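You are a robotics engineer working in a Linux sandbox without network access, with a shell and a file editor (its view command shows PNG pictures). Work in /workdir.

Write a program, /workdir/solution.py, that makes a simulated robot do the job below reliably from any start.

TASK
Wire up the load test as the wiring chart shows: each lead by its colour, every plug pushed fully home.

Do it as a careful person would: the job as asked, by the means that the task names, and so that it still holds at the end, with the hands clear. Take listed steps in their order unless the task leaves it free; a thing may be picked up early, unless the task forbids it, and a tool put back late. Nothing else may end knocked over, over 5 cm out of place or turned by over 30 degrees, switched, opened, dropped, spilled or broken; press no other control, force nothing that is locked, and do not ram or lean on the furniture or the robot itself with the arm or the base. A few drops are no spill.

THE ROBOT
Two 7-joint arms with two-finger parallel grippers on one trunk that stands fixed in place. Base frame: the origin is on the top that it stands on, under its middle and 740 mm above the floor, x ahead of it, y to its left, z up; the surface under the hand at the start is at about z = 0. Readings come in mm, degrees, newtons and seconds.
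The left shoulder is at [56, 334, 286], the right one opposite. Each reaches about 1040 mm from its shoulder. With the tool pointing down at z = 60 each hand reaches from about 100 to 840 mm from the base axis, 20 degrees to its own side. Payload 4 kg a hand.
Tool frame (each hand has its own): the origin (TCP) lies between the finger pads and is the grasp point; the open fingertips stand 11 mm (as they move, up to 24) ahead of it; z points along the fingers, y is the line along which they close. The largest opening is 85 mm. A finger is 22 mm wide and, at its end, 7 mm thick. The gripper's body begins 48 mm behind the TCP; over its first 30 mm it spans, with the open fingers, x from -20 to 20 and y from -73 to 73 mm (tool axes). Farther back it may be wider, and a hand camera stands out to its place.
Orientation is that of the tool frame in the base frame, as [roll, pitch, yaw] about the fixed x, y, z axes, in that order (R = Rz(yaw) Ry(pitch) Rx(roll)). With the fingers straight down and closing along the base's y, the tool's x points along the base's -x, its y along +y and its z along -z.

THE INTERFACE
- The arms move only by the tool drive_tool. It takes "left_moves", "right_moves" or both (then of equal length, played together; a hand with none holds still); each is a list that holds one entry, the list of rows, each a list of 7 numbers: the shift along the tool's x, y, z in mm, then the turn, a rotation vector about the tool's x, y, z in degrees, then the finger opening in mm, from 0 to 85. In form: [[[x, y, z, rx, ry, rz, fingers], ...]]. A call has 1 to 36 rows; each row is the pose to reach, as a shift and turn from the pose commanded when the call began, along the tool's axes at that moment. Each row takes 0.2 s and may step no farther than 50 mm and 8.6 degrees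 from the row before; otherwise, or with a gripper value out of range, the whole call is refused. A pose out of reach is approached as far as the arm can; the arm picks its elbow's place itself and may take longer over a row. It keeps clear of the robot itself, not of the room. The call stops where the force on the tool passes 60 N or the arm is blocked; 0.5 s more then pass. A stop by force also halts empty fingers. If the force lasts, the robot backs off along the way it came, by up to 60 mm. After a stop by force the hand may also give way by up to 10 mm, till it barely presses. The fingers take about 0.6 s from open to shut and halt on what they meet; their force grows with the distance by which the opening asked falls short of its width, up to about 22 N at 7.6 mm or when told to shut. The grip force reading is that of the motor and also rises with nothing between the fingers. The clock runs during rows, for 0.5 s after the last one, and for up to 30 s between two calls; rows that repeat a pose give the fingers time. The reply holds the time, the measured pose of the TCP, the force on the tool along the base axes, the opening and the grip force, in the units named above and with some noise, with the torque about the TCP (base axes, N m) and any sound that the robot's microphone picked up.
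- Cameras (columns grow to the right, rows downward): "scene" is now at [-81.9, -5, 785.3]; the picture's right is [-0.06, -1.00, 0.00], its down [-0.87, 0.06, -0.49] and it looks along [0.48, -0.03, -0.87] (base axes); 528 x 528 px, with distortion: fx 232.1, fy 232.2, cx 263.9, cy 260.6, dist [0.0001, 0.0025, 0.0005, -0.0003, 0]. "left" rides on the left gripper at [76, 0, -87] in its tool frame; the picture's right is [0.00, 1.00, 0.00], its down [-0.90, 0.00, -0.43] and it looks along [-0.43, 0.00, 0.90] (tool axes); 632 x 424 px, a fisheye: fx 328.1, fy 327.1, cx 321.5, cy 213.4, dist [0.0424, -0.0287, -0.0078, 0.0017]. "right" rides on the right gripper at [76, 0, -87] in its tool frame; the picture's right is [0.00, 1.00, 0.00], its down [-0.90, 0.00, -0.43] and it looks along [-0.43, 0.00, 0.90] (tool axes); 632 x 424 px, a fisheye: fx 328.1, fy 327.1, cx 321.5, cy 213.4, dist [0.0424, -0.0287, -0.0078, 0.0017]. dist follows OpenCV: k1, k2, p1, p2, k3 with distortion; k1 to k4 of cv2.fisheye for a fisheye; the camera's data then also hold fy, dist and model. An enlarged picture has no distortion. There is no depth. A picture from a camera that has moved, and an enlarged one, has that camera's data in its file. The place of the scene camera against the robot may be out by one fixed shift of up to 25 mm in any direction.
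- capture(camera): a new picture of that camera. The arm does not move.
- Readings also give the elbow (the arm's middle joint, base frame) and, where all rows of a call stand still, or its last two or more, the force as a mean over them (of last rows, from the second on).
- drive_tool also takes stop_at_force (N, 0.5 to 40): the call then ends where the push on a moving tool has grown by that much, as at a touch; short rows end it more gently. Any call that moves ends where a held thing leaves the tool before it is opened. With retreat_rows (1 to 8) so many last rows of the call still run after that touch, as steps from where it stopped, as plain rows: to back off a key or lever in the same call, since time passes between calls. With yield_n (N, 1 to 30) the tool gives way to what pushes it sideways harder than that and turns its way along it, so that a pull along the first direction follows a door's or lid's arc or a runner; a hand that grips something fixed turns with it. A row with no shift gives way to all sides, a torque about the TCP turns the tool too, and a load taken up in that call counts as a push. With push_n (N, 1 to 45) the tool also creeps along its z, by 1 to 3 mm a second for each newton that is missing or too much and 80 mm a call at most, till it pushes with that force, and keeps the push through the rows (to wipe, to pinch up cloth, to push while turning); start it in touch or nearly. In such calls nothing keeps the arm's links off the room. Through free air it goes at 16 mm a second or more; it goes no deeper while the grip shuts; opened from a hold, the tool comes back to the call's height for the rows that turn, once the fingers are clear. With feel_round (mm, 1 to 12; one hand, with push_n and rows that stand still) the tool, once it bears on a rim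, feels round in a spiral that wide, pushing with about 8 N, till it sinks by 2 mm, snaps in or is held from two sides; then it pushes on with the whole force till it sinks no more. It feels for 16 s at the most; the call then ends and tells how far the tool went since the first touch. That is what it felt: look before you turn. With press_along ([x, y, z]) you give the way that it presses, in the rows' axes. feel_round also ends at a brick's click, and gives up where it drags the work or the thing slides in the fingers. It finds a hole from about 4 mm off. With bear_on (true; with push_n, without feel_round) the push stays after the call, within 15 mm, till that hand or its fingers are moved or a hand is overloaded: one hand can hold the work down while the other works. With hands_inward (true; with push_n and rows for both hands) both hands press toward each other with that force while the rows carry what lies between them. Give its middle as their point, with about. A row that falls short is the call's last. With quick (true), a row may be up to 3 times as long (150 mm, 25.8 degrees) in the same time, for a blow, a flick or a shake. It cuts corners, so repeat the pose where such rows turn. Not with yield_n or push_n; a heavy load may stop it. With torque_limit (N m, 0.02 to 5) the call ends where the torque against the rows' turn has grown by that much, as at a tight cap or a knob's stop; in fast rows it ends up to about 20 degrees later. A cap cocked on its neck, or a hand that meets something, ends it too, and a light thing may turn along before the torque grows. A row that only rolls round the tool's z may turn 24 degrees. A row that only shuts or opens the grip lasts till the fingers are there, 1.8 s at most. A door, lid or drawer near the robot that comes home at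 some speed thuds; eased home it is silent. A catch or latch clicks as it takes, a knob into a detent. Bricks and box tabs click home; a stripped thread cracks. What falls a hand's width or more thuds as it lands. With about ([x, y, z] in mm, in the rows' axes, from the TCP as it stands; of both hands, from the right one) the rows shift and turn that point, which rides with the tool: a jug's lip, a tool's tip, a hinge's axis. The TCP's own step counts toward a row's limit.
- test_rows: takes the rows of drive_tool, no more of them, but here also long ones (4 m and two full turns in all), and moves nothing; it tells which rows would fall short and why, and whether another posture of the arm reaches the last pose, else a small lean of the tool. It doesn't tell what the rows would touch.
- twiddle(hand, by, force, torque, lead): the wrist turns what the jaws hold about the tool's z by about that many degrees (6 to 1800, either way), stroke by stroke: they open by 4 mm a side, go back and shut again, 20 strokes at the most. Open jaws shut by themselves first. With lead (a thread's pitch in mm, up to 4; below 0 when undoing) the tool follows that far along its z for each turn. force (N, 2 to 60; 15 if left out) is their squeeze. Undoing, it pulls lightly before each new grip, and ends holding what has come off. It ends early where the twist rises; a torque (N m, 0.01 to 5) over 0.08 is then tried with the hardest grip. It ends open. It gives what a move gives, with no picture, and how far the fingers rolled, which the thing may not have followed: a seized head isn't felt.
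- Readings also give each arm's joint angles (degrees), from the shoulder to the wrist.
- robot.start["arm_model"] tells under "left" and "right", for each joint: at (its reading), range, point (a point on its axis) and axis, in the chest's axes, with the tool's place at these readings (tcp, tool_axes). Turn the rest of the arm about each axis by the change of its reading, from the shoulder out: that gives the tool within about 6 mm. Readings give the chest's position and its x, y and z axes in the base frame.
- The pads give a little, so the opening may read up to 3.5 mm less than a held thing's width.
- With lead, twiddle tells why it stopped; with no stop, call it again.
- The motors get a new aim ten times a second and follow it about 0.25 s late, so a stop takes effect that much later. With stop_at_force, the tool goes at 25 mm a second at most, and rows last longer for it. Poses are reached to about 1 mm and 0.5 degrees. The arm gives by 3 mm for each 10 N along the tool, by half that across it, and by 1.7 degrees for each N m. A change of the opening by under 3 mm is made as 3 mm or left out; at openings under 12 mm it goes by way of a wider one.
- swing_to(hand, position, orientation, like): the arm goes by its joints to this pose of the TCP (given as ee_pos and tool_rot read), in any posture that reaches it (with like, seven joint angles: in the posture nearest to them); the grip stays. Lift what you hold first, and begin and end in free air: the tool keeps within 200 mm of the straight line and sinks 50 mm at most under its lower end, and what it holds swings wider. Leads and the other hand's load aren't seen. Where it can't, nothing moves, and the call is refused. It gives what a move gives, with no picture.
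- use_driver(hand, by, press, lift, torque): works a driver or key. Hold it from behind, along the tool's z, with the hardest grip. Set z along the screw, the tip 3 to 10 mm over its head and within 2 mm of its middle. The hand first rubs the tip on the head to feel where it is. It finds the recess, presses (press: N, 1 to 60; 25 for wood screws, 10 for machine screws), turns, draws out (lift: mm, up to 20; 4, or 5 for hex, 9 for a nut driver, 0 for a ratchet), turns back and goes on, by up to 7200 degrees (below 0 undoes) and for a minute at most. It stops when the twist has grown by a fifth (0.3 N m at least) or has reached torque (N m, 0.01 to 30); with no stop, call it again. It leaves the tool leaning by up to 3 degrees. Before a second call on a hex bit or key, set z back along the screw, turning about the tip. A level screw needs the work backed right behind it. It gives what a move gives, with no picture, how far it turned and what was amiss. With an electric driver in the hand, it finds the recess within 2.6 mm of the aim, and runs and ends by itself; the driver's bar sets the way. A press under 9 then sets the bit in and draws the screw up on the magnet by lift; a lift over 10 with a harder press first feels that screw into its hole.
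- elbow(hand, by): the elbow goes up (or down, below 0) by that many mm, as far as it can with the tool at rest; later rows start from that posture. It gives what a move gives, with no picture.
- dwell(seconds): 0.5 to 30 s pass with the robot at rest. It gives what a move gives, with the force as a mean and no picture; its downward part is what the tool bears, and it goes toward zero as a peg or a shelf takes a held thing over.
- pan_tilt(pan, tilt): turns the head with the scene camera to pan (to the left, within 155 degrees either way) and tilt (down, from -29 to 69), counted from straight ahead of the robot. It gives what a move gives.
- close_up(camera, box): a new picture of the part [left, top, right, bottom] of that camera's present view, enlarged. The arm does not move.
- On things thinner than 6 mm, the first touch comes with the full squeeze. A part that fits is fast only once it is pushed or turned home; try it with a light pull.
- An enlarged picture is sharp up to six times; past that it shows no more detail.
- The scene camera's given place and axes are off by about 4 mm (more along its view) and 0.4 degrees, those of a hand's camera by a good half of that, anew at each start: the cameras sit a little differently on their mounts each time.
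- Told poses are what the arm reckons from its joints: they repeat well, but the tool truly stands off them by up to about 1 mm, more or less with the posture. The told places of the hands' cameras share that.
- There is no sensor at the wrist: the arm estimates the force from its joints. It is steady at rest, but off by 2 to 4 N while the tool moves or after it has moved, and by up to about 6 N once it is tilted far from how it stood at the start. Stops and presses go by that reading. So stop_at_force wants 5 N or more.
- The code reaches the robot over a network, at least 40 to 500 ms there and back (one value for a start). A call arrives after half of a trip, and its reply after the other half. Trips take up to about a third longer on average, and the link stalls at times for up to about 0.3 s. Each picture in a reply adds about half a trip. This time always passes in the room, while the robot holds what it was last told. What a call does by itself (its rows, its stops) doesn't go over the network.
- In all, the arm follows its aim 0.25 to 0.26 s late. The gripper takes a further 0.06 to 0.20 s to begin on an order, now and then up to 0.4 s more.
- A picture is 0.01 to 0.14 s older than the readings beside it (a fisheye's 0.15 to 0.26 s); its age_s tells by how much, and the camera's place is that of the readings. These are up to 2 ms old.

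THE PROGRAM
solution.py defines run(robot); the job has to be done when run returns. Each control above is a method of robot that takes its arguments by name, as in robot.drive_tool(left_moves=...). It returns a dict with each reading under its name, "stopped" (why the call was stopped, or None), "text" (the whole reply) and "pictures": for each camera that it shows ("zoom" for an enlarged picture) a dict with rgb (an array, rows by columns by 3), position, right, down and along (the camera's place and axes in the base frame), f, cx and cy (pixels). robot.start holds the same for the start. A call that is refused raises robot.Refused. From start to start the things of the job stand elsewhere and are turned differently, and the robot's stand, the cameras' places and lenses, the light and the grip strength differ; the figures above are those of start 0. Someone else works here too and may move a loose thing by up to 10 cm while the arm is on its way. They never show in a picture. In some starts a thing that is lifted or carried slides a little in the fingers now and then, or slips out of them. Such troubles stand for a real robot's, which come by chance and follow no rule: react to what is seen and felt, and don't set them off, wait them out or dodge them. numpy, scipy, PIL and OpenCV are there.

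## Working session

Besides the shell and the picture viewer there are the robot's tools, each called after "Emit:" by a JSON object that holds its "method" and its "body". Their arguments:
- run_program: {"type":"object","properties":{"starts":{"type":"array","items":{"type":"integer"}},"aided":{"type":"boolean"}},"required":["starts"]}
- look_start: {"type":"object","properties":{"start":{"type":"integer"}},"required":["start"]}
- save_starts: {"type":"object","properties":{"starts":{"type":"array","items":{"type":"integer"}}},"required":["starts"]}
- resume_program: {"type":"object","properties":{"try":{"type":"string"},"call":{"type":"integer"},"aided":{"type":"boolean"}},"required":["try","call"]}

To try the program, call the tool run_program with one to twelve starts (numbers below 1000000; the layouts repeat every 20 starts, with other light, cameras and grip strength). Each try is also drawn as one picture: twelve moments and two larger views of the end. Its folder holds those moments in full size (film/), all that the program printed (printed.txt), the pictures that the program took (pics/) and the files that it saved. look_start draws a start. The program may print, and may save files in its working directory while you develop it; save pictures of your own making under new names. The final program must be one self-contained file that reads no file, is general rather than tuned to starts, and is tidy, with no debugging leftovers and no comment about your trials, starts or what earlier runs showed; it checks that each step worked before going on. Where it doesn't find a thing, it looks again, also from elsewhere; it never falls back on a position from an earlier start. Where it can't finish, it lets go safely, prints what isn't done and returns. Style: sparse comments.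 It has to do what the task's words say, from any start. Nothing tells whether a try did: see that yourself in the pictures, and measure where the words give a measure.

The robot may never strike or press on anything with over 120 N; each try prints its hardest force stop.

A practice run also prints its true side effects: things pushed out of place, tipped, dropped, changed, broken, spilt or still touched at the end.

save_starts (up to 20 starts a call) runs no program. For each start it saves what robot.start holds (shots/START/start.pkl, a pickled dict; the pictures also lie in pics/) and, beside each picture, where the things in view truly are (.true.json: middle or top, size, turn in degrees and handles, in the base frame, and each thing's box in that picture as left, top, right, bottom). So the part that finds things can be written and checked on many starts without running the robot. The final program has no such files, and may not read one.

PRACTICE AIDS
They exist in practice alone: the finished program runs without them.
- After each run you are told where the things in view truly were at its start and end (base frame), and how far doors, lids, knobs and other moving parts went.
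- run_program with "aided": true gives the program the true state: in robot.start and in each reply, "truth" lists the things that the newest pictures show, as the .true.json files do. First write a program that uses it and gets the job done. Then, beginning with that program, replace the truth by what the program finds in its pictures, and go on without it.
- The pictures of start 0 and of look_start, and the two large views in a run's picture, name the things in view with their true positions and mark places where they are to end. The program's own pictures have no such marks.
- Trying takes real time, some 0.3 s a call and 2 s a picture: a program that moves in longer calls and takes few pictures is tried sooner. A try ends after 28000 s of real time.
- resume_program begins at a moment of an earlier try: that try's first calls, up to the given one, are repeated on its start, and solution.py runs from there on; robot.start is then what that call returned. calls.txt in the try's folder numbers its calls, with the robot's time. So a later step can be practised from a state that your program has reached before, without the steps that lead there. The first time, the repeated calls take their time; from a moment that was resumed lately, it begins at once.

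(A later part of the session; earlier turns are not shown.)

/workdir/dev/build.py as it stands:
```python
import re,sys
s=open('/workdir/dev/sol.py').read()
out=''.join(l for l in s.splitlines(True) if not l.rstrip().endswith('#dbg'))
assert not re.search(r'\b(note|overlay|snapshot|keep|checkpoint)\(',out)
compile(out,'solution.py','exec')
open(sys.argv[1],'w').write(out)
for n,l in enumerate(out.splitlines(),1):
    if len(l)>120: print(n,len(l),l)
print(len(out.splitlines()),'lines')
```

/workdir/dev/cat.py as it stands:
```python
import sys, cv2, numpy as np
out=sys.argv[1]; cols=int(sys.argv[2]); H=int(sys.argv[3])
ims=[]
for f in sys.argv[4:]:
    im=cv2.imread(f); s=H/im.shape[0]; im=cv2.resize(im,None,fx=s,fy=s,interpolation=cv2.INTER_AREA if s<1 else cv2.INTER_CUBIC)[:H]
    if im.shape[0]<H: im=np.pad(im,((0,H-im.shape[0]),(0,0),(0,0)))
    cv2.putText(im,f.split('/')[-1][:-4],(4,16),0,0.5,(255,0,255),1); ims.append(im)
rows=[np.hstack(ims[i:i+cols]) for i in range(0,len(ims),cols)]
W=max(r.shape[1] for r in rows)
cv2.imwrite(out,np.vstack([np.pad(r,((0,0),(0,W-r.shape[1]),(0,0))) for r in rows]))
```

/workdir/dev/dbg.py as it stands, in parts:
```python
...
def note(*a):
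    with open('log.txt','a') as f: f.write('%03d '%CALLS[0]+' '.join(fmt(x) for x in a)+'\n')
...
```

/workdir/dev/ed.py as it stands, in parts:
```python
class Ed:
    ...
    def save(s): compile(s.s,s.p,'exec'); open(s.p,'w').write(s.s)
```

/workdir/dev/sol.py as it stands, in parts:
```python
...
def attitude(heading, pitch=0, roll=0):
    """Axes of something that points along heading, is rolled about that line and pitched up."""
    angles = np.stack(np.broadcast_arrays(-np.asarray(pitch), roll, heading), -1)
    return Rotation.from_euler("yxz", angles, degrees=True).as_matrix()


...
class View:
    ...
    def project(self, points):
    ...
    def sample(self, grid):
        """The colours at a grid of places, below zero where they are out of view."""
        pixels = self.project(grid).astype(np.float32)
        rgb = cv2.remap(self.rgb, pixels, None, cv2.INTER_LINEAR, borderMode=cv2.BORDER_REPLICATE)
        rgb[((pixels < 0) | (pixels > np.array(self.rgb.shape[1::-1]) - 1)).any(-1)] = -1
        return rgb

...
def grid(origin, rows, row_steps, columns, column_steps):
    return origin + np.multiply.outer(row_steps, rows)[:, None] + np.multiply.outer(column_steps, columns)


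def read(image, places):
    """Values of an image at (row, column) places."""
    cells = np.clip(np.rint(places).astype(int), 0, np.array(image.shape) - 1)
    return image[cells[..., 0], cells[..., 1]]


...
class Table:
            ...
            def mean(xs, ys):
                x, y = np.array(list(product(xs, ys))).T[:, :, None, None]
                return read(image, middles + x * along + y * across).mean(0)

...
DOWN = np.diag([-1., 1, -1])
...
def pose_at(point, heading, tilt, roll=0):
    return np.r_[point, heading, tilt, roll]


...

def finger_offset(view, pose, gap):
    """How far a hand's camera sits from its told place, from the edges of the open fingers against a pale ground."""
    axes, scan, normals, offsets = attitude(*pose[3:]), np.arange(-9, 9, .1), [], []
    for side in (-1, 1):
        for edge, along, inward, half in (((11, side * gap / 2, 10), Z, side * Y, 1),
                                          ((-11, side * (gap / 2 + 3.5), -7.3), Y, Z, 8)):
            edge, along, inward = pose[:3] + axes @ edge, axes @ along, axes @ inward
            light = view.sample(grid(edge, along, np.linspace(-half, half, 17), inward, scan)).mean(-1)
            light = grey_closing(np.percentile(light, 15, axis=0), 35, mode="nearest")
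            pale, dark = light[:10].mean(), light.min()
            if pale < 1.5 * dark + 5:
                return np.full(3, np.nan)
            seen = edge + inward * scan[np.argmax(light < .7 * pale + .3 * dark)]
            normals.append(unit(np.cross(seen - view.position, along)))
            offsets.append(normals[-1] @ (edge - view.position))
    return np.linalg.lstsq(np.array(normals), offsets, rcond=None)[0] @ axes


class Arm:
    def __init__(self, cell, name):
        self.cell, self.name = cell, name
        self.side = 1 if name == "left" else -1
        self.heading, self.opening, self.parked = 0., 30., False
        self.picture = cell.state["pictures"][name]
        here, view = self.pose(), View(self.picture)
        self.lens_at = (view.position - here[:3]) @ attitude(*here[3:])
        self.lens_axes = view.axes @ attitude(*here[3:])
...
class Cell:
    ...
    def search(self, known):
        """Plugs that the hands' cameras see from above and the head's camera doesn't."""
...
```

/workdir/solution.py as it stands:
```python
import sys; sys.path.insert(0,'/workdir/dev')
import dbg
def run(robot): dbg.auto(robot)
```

```bash
cd /workdir; grep -c nan runs/0[12]*/log.txt | grep -v ":0"; ls runs/024_start166/pics | head -20 | grep png | tr '\n' ' '; python3 dev/cat.py /tmp/a.jpg 4 450 $(ls runs/024_start166/pics/*zoom.png | head -4); grep -E "^00[0-9]|^01[0-4]" runs/024_start166/moves.txt | cut -c1-150
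```

```text
runs/010_start41/log.txt:3
runs/013_start0/log.txt:3
runs/017_start89/log.txt:1
runs/019_start117/log.txt:1
runs/024_start166/log.txt:3
000_left.png 000_right.png 000_scene.png 005_zoom.png 011_zoom.png 014_zoom.png 016_zoom.png 020_scene.png 024_zoom.png 025_zoom.png 001 2 drive l [419.1 117.4 419.9] F[0.50 -0.60 0.30] g29.6 q[  5  17 -37  68  10  97 139] el[184 324 688]  
002 5 swing l [419.6 394.9 491.4] F[0.80 -2.6 -0.50] g29.6 q[ 13 -12   9  90  16  75 151] el[-26 356 697]  
003 7 drive l [419.7 394.7 491.4] F[0.80 -2.5 -0.50] g85.3 q[ 13 -12   9  90  16  75 151] el[-26 356 697]  
005 9 drive l [419.8 394.7 491.3] F[0.70 -2.5 -0.50] g30.4 q[ 13 -12   9  90  16  75 151] el[-26 356 697]  
006 10 drive r [419.9 -178.0 420.2] F[-0.60 -0.40 0.50] g29.9 q[-11  15 -47  72  11  96 146] el[ 165 -358  691]  
007 14 swing r [419.9 -395.3 491.9] F[0.60 -1.1 -0.50] g29.9 q[ 14 -12  10  90  16  75 150] el[ -27 -358  697]  
008 16 drive r [420.0 -395.2 491.8] F[0.50 -1.0 -0.50] g85.3 q[ 14 -12  10  90  16  75 150] el[ -27 -358  697]  
010 21 drive r [420.5 -394.6 491.8] F[-1.0 -0.40 -0.70] g85.3 q[109 -26  77  68  30 110 155] el[ 129 -496  666]  
012 24 drive r [417.5 -394.9 492.6] F[0.60 -2.0 -0.70] g85.3 q[151 -15 161  55   0 117 156] el[ 165 -367  692]  
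014 26 drive r [417.5 -395.0 492.4] F[0.60 -2.0 -0.70] g29.9 q[151 -15 161  55   0 117 156] el[ 165 -367  692]  
```

View /tmp/a.jpg

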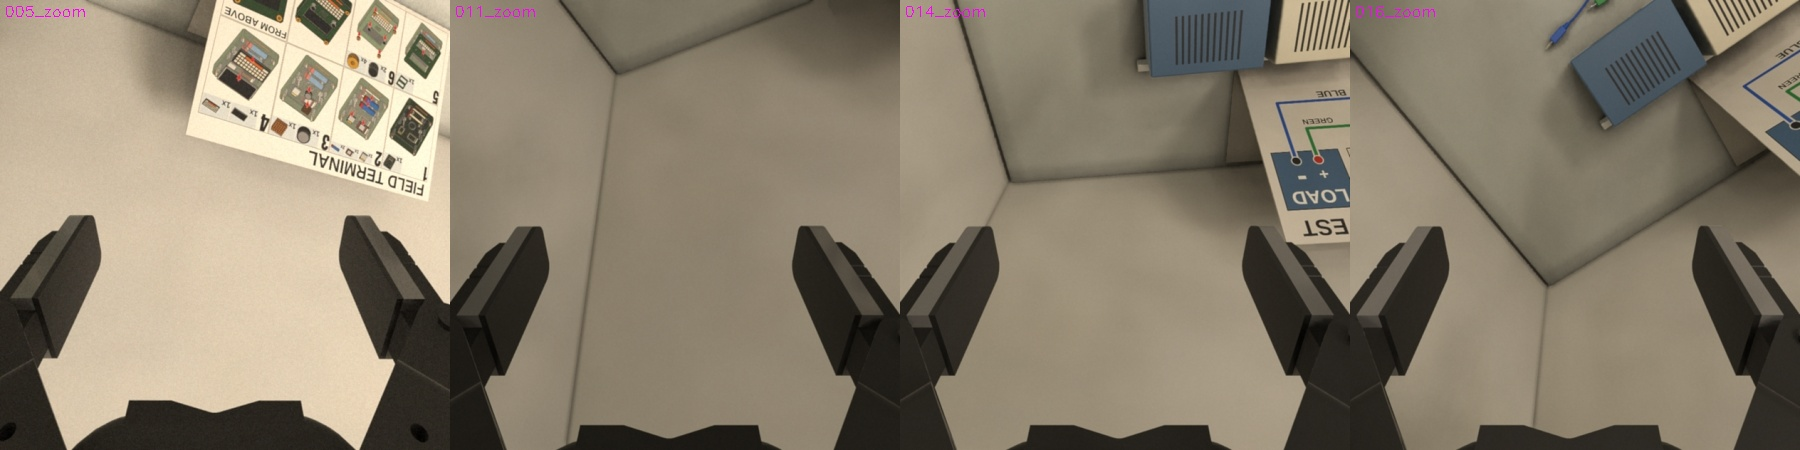

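```bash
cd /workdir; cat > /tmp/t.py <<'E'
import sys,re; sys.path.insert(0,'dev'); from t26 import *
def pose_from(pic,start):
    p0=L(start); return p0
for run,n in (('024_start166','011'),('010_start41',None),('013_start0',None),('017_start89',None),('019_start117',None)):
    print(run,[l.strip() for l in open(f'runs/{run}/log.txt') if ' lens ' in l])
pic=L('runs/024_start166/pics/011_zoom.png'); view=View(pic)
pose=pose_at((420.0,-395.2,491.8),-25,30); gap=85.3
axes, scan = attitude(*pose[3:]), np.arange(-9, 9, .1)
for side in (-1, 1):
    for edge, along, inward, half in (((11, side * gap / 2, 10), Z, side * Y, 1),((-11, side * (gap / 2 + 3.5), -7.3), Y, Z, 8)):
        edge, along, inward = pose[:3] + axes @ edge, axes @ along, axes @ inward
        light = view.sample(grid(edge, along, np.linspace(-half, half, 17), inward, scan)).mean(-1)
        light = grey_closing(np.percentile(light, 15, axis=0), 35, mode="nearest")
        print(np.int32(light[::6]))
E
python3 /tmp/t.py; grep -h " lens " runs/02[0-4]*/log.txt | awk '{print $4,$5,$6}' | tr -d '[]' | grep -v nan | python3 -c "
import sys,numpy as np
a=np.loadtxt(sys.stdin); print(len(a),a.mean(0),a.std(0),a.min(0),a.max(0))"
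```

```text
024_start166 ['004 lens left [-0.51 1.3 -1.4] [-0.00 -0.00 0.00]', '009 lens right [nan nan nan] [nan nan nan]', '011 lens right [nan nan nan] [nan nan nan]', '013 lens right [nan nan nan] [nan nan nan]']
010_start41 ['004 lens left [3.9 0.38 -5.7] [0.00 -0.00 -0.00]', '009 lens right [nan nan nan] [nan nan nan]', '011 lens right [nan nan nan] [nan nan nan]', '013 lens right [nan nan nan] [nan nan nan]']
013_start0 ['006 lens right [nan nan nan] [nan nan nan]', '008 lens right [nan nan nan] [nan nan nan]', '010 lens right [nan nan nan] [nan nan nan]']
017_start89 ['004 lens left [-1.0 1.5 -0.37] [0.00 -0.00 0.05]', '009 lens right [-10.1 -1.0 18.6] [nan nan nan]', '011 lens right [0.00 3.6 4.3] [0.00 -0.00 -0.21]']
019_start117 ['004 lens left [-0.10 1.6 3.1] [0.00 -0.00 0.05]', '009 lens right [-9.7 -1.9 20.2] [nan nan nan]', '011 lens right [0.71 3.0 3.7] [0.00 -0.00 -0.15]']
[131 131 131 131 131 131 132 132 132 132 132 132 132 132 132 132  82  34
  34  33  33  33  33  33  32  32  32  32  32  32]
[136 136 136 136 136 136 136 136 136 136 137 137 137 137 137 137 137 137
 137 137 137 137 137 136 136 136 136 136 136 136]
[129 129 129 129 129 129 130 130 130 130 131  35  33  33  33  33  32  32
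  32  31  31  31  30  30  30  30  30  30  30  30]
[133 133 133 133 133 134 134 134 134 134 134 134 134 134 134 134 135 135
 135 135 135 135 135 135 135 135 135 135 136 136]
71 [-0.12309859  0.09971831  0.32098592] [1.90453912 1.34910818 2.74863047] [-4.7 -3.7 -6.7] [5.8 2.9 6.5]
```

```bash
cd /workdir; cat > /tmp/t.py <<'E'
import sys,re; sys.path.insert(0,'dev'); from t26 import *
ims=[]
for f,side in (('runs/024_start166/pics/011_zoom.png',-1),('runs/024_start166/pics/005_zoom.png',1),('runs/017_start89/pics/011_zoom.png',-1)):
    pic=L(f); view=View(pic); im=np.uint8(view.rgb).copy()
    pose=pose_at((420.0,395*side,491.8),25*side,30); gap=85.3
    axes, scan = attitude(*pose[3:]), np.arange(-9, 9, .5)
    for s in (-1, 1):
        for edge, along, inward, half in (((11, s * gap / 2, 10), Z, s * Y, 1),((-11, s * (gap / 2 + 3.5), -7.3), Y, Z, 8)):
            edge, along, inward = pose[:3] + axes @ edge, axes @ along, axes @ inward
            for p in view.project(grid(edge, along, np.linspace(-half, half, 5), inward, scan)).reshape(-1,2): cv2.circle(im,tuple(int(v) for v in p),1,(255,0,255),-1)
    ims.append(im)
cv2.imwrite('/tmp/a.jpg',np.hstack(ims)[:,:,::-1]); print(ims[0].shape)
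E
python3 /tmp/t.py
```

```text
(632, 632, 3)
```

View /tmp/a.jpg

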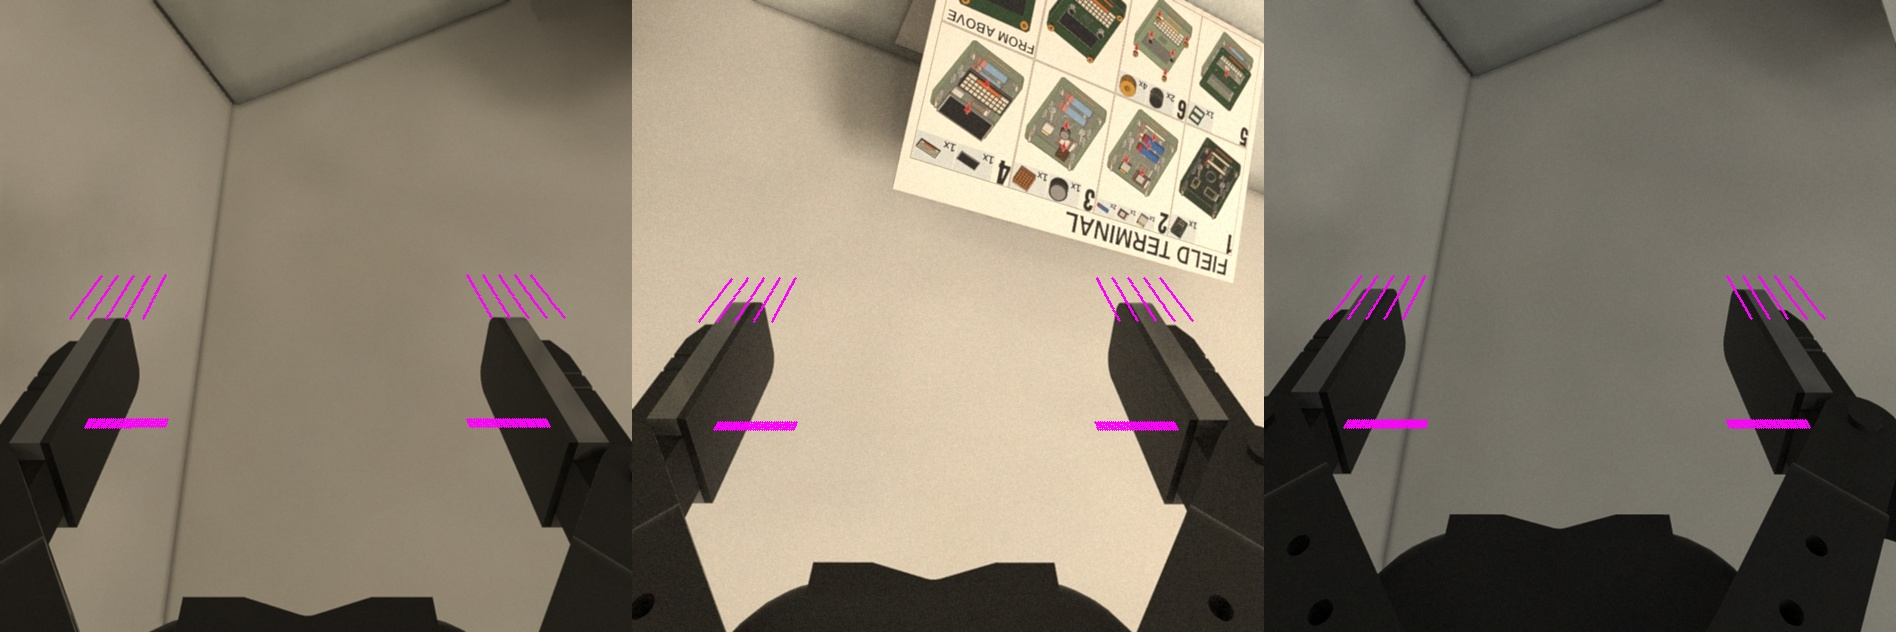

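```bash
cd /workdir; cat > /tmp/e.py <<'E'
import sys; sys.path.insert(0,'dev'); from ed import Ed
e=Ed()
e.rep("np.arange(-9, 9, .1), [], []","np.arange(-12, 20, .1), [], []")
e.rep("if np.linalg.norm(offset) < 10 and","if np.linalg.norm(offset) < 13 and")
e.save()
E
python3 /tmp/e.py; cat > dev/t29.py <<'E'
import sys,re; sys.path.insert(0,'dev'); from t26 import *
n=0
for lg in sorted(glob.glob('runs/0[12]*/log.txt')):
    run=lg[:-8]; ls=[l for l in open(lg) if ' lens ' in l]
    if not ls: continue
    zs=sorted(glob.glob(run+'/pics/*zoom.png'))[:len(ls)]
    if not glob.glob(run+'/pics/000_left.png') or len(zs)<len(ls): continue
    for l,f in zip(ls,zs):
        name=l.split()[2]; pic=L(f)
        cam=np.array([pic[k] for k in ('right','down','along')]); p0=L(run+f'/pics/000_{name}.png')
        mv=[m for m in open(run+'/moves.txt') if int(m[:3])<int(l[:3])][-1]
        pos=np.array(re.search(r'\[(.*?)\]',mv)[1].split(),float); gap=float(re.search(r' g([\d.]+)',mv)[1])
        T=np.array([[0,1,0],[-.902,0,-.431],[-.431,0,.902]]); R=cam.T@T@DOWN
        pitch,roll,heading=Rotation.from_matrix(R).as_euler('yxz',degrees=True)
        pose=pose_at(pos,heading,-pitch,roll); axes=attitude(*pose[3:]); out=[]
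        for lo,hi in ((-9,9),(-12,20)):
            src=open('dev/sol.py').read(); src=src[src.index('def finger_offset'):src.index('class Arm')].replace('-12, 20','%d, %d'%(lo,hi)); exec(src,ns)
            view=View(pic); o=ns['finger_offset'](view,pose,gap); view.position+=axes@np.nan_to_num(o); r=ns['finger_offset'](view,pose,gap); out.append((o+r,np.linalg.norm(r)))
        n+=1
        if not (np.linalg.norm(out[0][0]-out[1][0])<.3 and out[1][1]<.4): say(run[5:],name,*out)
print(n)
E
python3 dev/t29.py
```

```text
010_start41 right ([-2.1 -1.6 -0.63] 0.36) ([-1.9 -1.6 -0.97] 0.00)
010_start42 right ([0.00 -0.10 0.90] 0.19) ([0.21 -0.10 0.55] 0.00)
012_start0 left ([nan nan nan] nan) ([nan nan nan] nan)
013_start0 right ([nan nan nan] nan) ([-3.3 1.7 0.21] 0.10)
013_start0 right ([nan nan nan] nan) ([-4.0 1.1 -0.21] 0.16)
015_start60 left ([0.81 -1.6 2.4] 0.19) ([1.0 -1.6 2.1] 0.19)
015_start62 left ([0.50 2.1 1.3] 0.05) ([0.70 2.1 0.94] 0.05)
015_start67 right ([-1.5 -0.74 4.7] 0.13) ([-1.3 -0.74 4.3] 0.13)
017_start89 right ([-0.10 3.7 4.3] 0.11) ([0.11 3.6 3.8] 0.48)
018_start84 right ([-0.20 -0.20 2.2] 0.15) ([0.00 -0.20 1.8] 0.00)
019_start101 right ([0.80 0.99 -0.39] 0.05) ([0.99 0.99 -0.74] 0.00)
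019_start117 right ([0.61 3.0 3.7] 0.13) ([0.71 2.9 3.3] 0.36)
021_start123 left ([-2.8 -1.5 3.9] 0.23) ([-2.6 -1.5 3.5] 0.05)
021_start135 right ([-0.92 -0.15 1.7] 0.05) ([-0.71 -0.15 1.4] 0.05)
024_start166 right ([nan nan nan] nan) ([-2.1 1.6 -5.4] 0.18)
024_start166 right ([nan nan nan] nan) ([-1.2 1.7 -5.4] 0.20)
024_start166 right ([nan nan nan] nan) ([-2.0 2.0 -5.9] 4.5)
024_start173 left ([2.5 0.54 1.3] 0.04) ([2.7 0.54 0.95] 0.38)
157
```

```bash
cd /workdir; cat > /tmp/e.py <<'E'
import sys; sys.path.insert(0,'dev'); from ed import Ed
e=Ed()
e.rep("np.arange(-12, 20, .1), [], []","np.arange(-9, reach, .1), [], []")
e.rep("def finger_offset(view, pose, gap):","def finger_offset(view, pose, gap, reach):")
e.rep("offset = finger_offset(view, here, gap)","offset = finger_offset(view, here, gap, 20)")
e.rep("rest = finger_offset(view, here, gap)","rest = finger_offset(view, here, gap, 9)")
e.rep("np.linalg.norm(rest) < .4:","np.linalg.norm(rest) < .8:")
e.save()
E
python3 /tmp/e.py; python3 - <<'E'
s=open('/workdir/dev/t29.py').read()
a=s.index("        for lo,hi"); b=s.index("        n+=1")
s=s[:a]+"""        for first in (9,20):
            view=View(pic); o=finger_offset(view,pose,gap,first); view.position+=axes@np.nan_to_num(o); r=finger_offset(view,pose,gap,9); out.append((o+r,np.linalg.norm(r)))
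"""+s[b:]
open('/workdir/dev/t29.py','w').write(s)
E
python3 dev/t29.py
```

```text
010_start41 right ([-2.1 -1.6 -0.63] 0.36) ([-1.9 -1.6 -0.92] 0.05)
012_start0 left ([nan nan nan] nan) ([nan nan nan] nan)
013_start0 right ([nan nan nan] nan) ([-3.3 1.7 0.26] 0.15)
013_start0 right ([nan nan nan] nan) ([-4.0 1.1 0.00] 0.00)
019_start104 left ([0.81 0.20 1.2] 0.01) ([0.81 0.20 1.2] 0.40)
021_start123 left ([-2.8 -1.5 3.9] 0.23) ([-2.8 -1.5 3.8] 0.41)
024_start166 right ([nan nan nan] nan) ([-2.2 1.7 -5.2] 0.05)
024_start166 right ([nan nan nan] nan) ([-1.2 1.7 -5.4] 0.00)
024_start166 right ([nan nan nan] nan) ([-2.0 2.0 -5.9] 4.4)
157
```

```bash
cd /workdir; cat > /tmp/e.py <<'E'
import sys; sys.path.insert(0,'dev'); from ed import Ed
e=Ed()
e.rep('''        except self.cell.robot.Refused as why:
            note("swing refused", why)  #dbg''','''        except self.cell.robot.Refused:
            note("swing refused")  #dbg''')
e.save()
E
python3 /tmp/e.py; cat > dev/lint.py <<'E'
import ast,sys,collections,builtins
src=open(sys.argv[1]).read(); tree=ast.parse(src)
loads=collections.Counter(n.id for n in ast.walk(tree) if isinstance(n,ast.Name) and isinstance(n.ctx,ast.Load))
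attrs=collections.Counter(n.attr for n in ast.walk(tree) if isinstance(n,ast.Attribute) and isinstance(n.ctx,ast.Load))
defined=set(dir(builtins))
for n in ast.walk(tree):
    if isinstance(n,(ast.FunctionDef,ast.ClassDef)):
        defined.add(n.name)
        if not loads[n.name] and not attrs[n.name] and not n.name.startswith('__'): print('unused def',n.name)
    if isinstance(n,(ast.Import,ast.ImportFrom)):
        for a in n.names:
            defined.add(a.asname or a.name)
            if not loads[a.asname or a.name]: print('unused import',a.name)
    if isinstance(n,ast.Attribute) and isinstance(n.ctx,ast.Store) and not attrs[n.attr]: print('unused attr',n.attr)
    if isinstance(n,ast.FunctionDef):
        used={m.id for m in ast.walk(n) if isinstance(m,ast.Name) and isinstance(m.ctx,ast.Load)}
        st={m.id for m in ast.walk(n) if isinstance(m,ast.Name) and isinstance(m.ctx,ast.Store)}|{a.arg for a in n.args.args}|{h.name for h in ast.walk(n) if isinstance(h,ast.ExceptHandler) and h.name}
        for v in st-used-{'_','self'}: print('unused local',n.name,v)
for n in tree.body:
    if isinstance(n,ast.Assign):
        for m in ast.walk(n):
            if isinstance(m,ast.Name) and isinstance(m.ctx,ast.Store):
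                defined.add(m.id)
                if not loads[m.id]: print('unused global',m.id)
import symtable
def walk(t):
    for s in t.get_symbols():
        if s.is_global() and s.is_referenced() and s.get_name() not in defined: print('undefined',t.get_name(),s.get_name())
    for c in t.get_children(): walk(c)
walk(symtable.symtable(src,'x','exec'))
E
python3 dev/build.py /workdir/solution.py; python3 dev/lint.py solution.py; wc -l solution.py; grep -n "#" solution.py | cut -c1-150
```

```text
1407 lines
undefined top origin
undefined top width
undefined top turn
undefined top rows
undefined top columns
1407 solution.py
15:# Sizes in mm. A plug's own axes: x toward the pin, origin in the middle of its body.
52:# ---------------------------------------------------------------- pictures
151:# ---------------------------------------------------------------- chart and sockets
224:# ---------------------------------------------------------------- plugs
331:# ---------------------------------------------------------------- arms
332:# A pose is (x, y, z, heading, tilt, roll). At zero angles the fingers point down, the camera is on the near side.
337:ELBOW_OUT = 460  # a wall may stand beside the bench
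338:# Both arms' columns, the parked arm's upper arm and the head's mast, as seen by the left arm.
522:            across = self.side * here[1] < -150  # straight up from there, the elbow would meet the other arm
559:# ---------------------------------------------------------------- choosing a grip
595:PINCH = Grip(0, 0, 0, 0)  # only for moving a lead about
684:# ---------------------------------------------------------------- the job
686:# A held plug's middle in the hand's axes, the tilt that makes it level, and its turn about the pin.
691:RIM = 12.5  # a plug that stops this far short of home stands on the socket's rim
815:    # ---- getting to know the bench
936:    # ---- planning
993:            cost += 2.5  # this way round twists the cord
1167:    # ---- doing
1250:            hold = leaning(seen, max(seen.tilt, 7))  # keeps the gripper's body off the unit
1269:                # The camera tells least about depth; the touch on the rim makes up for it.
```

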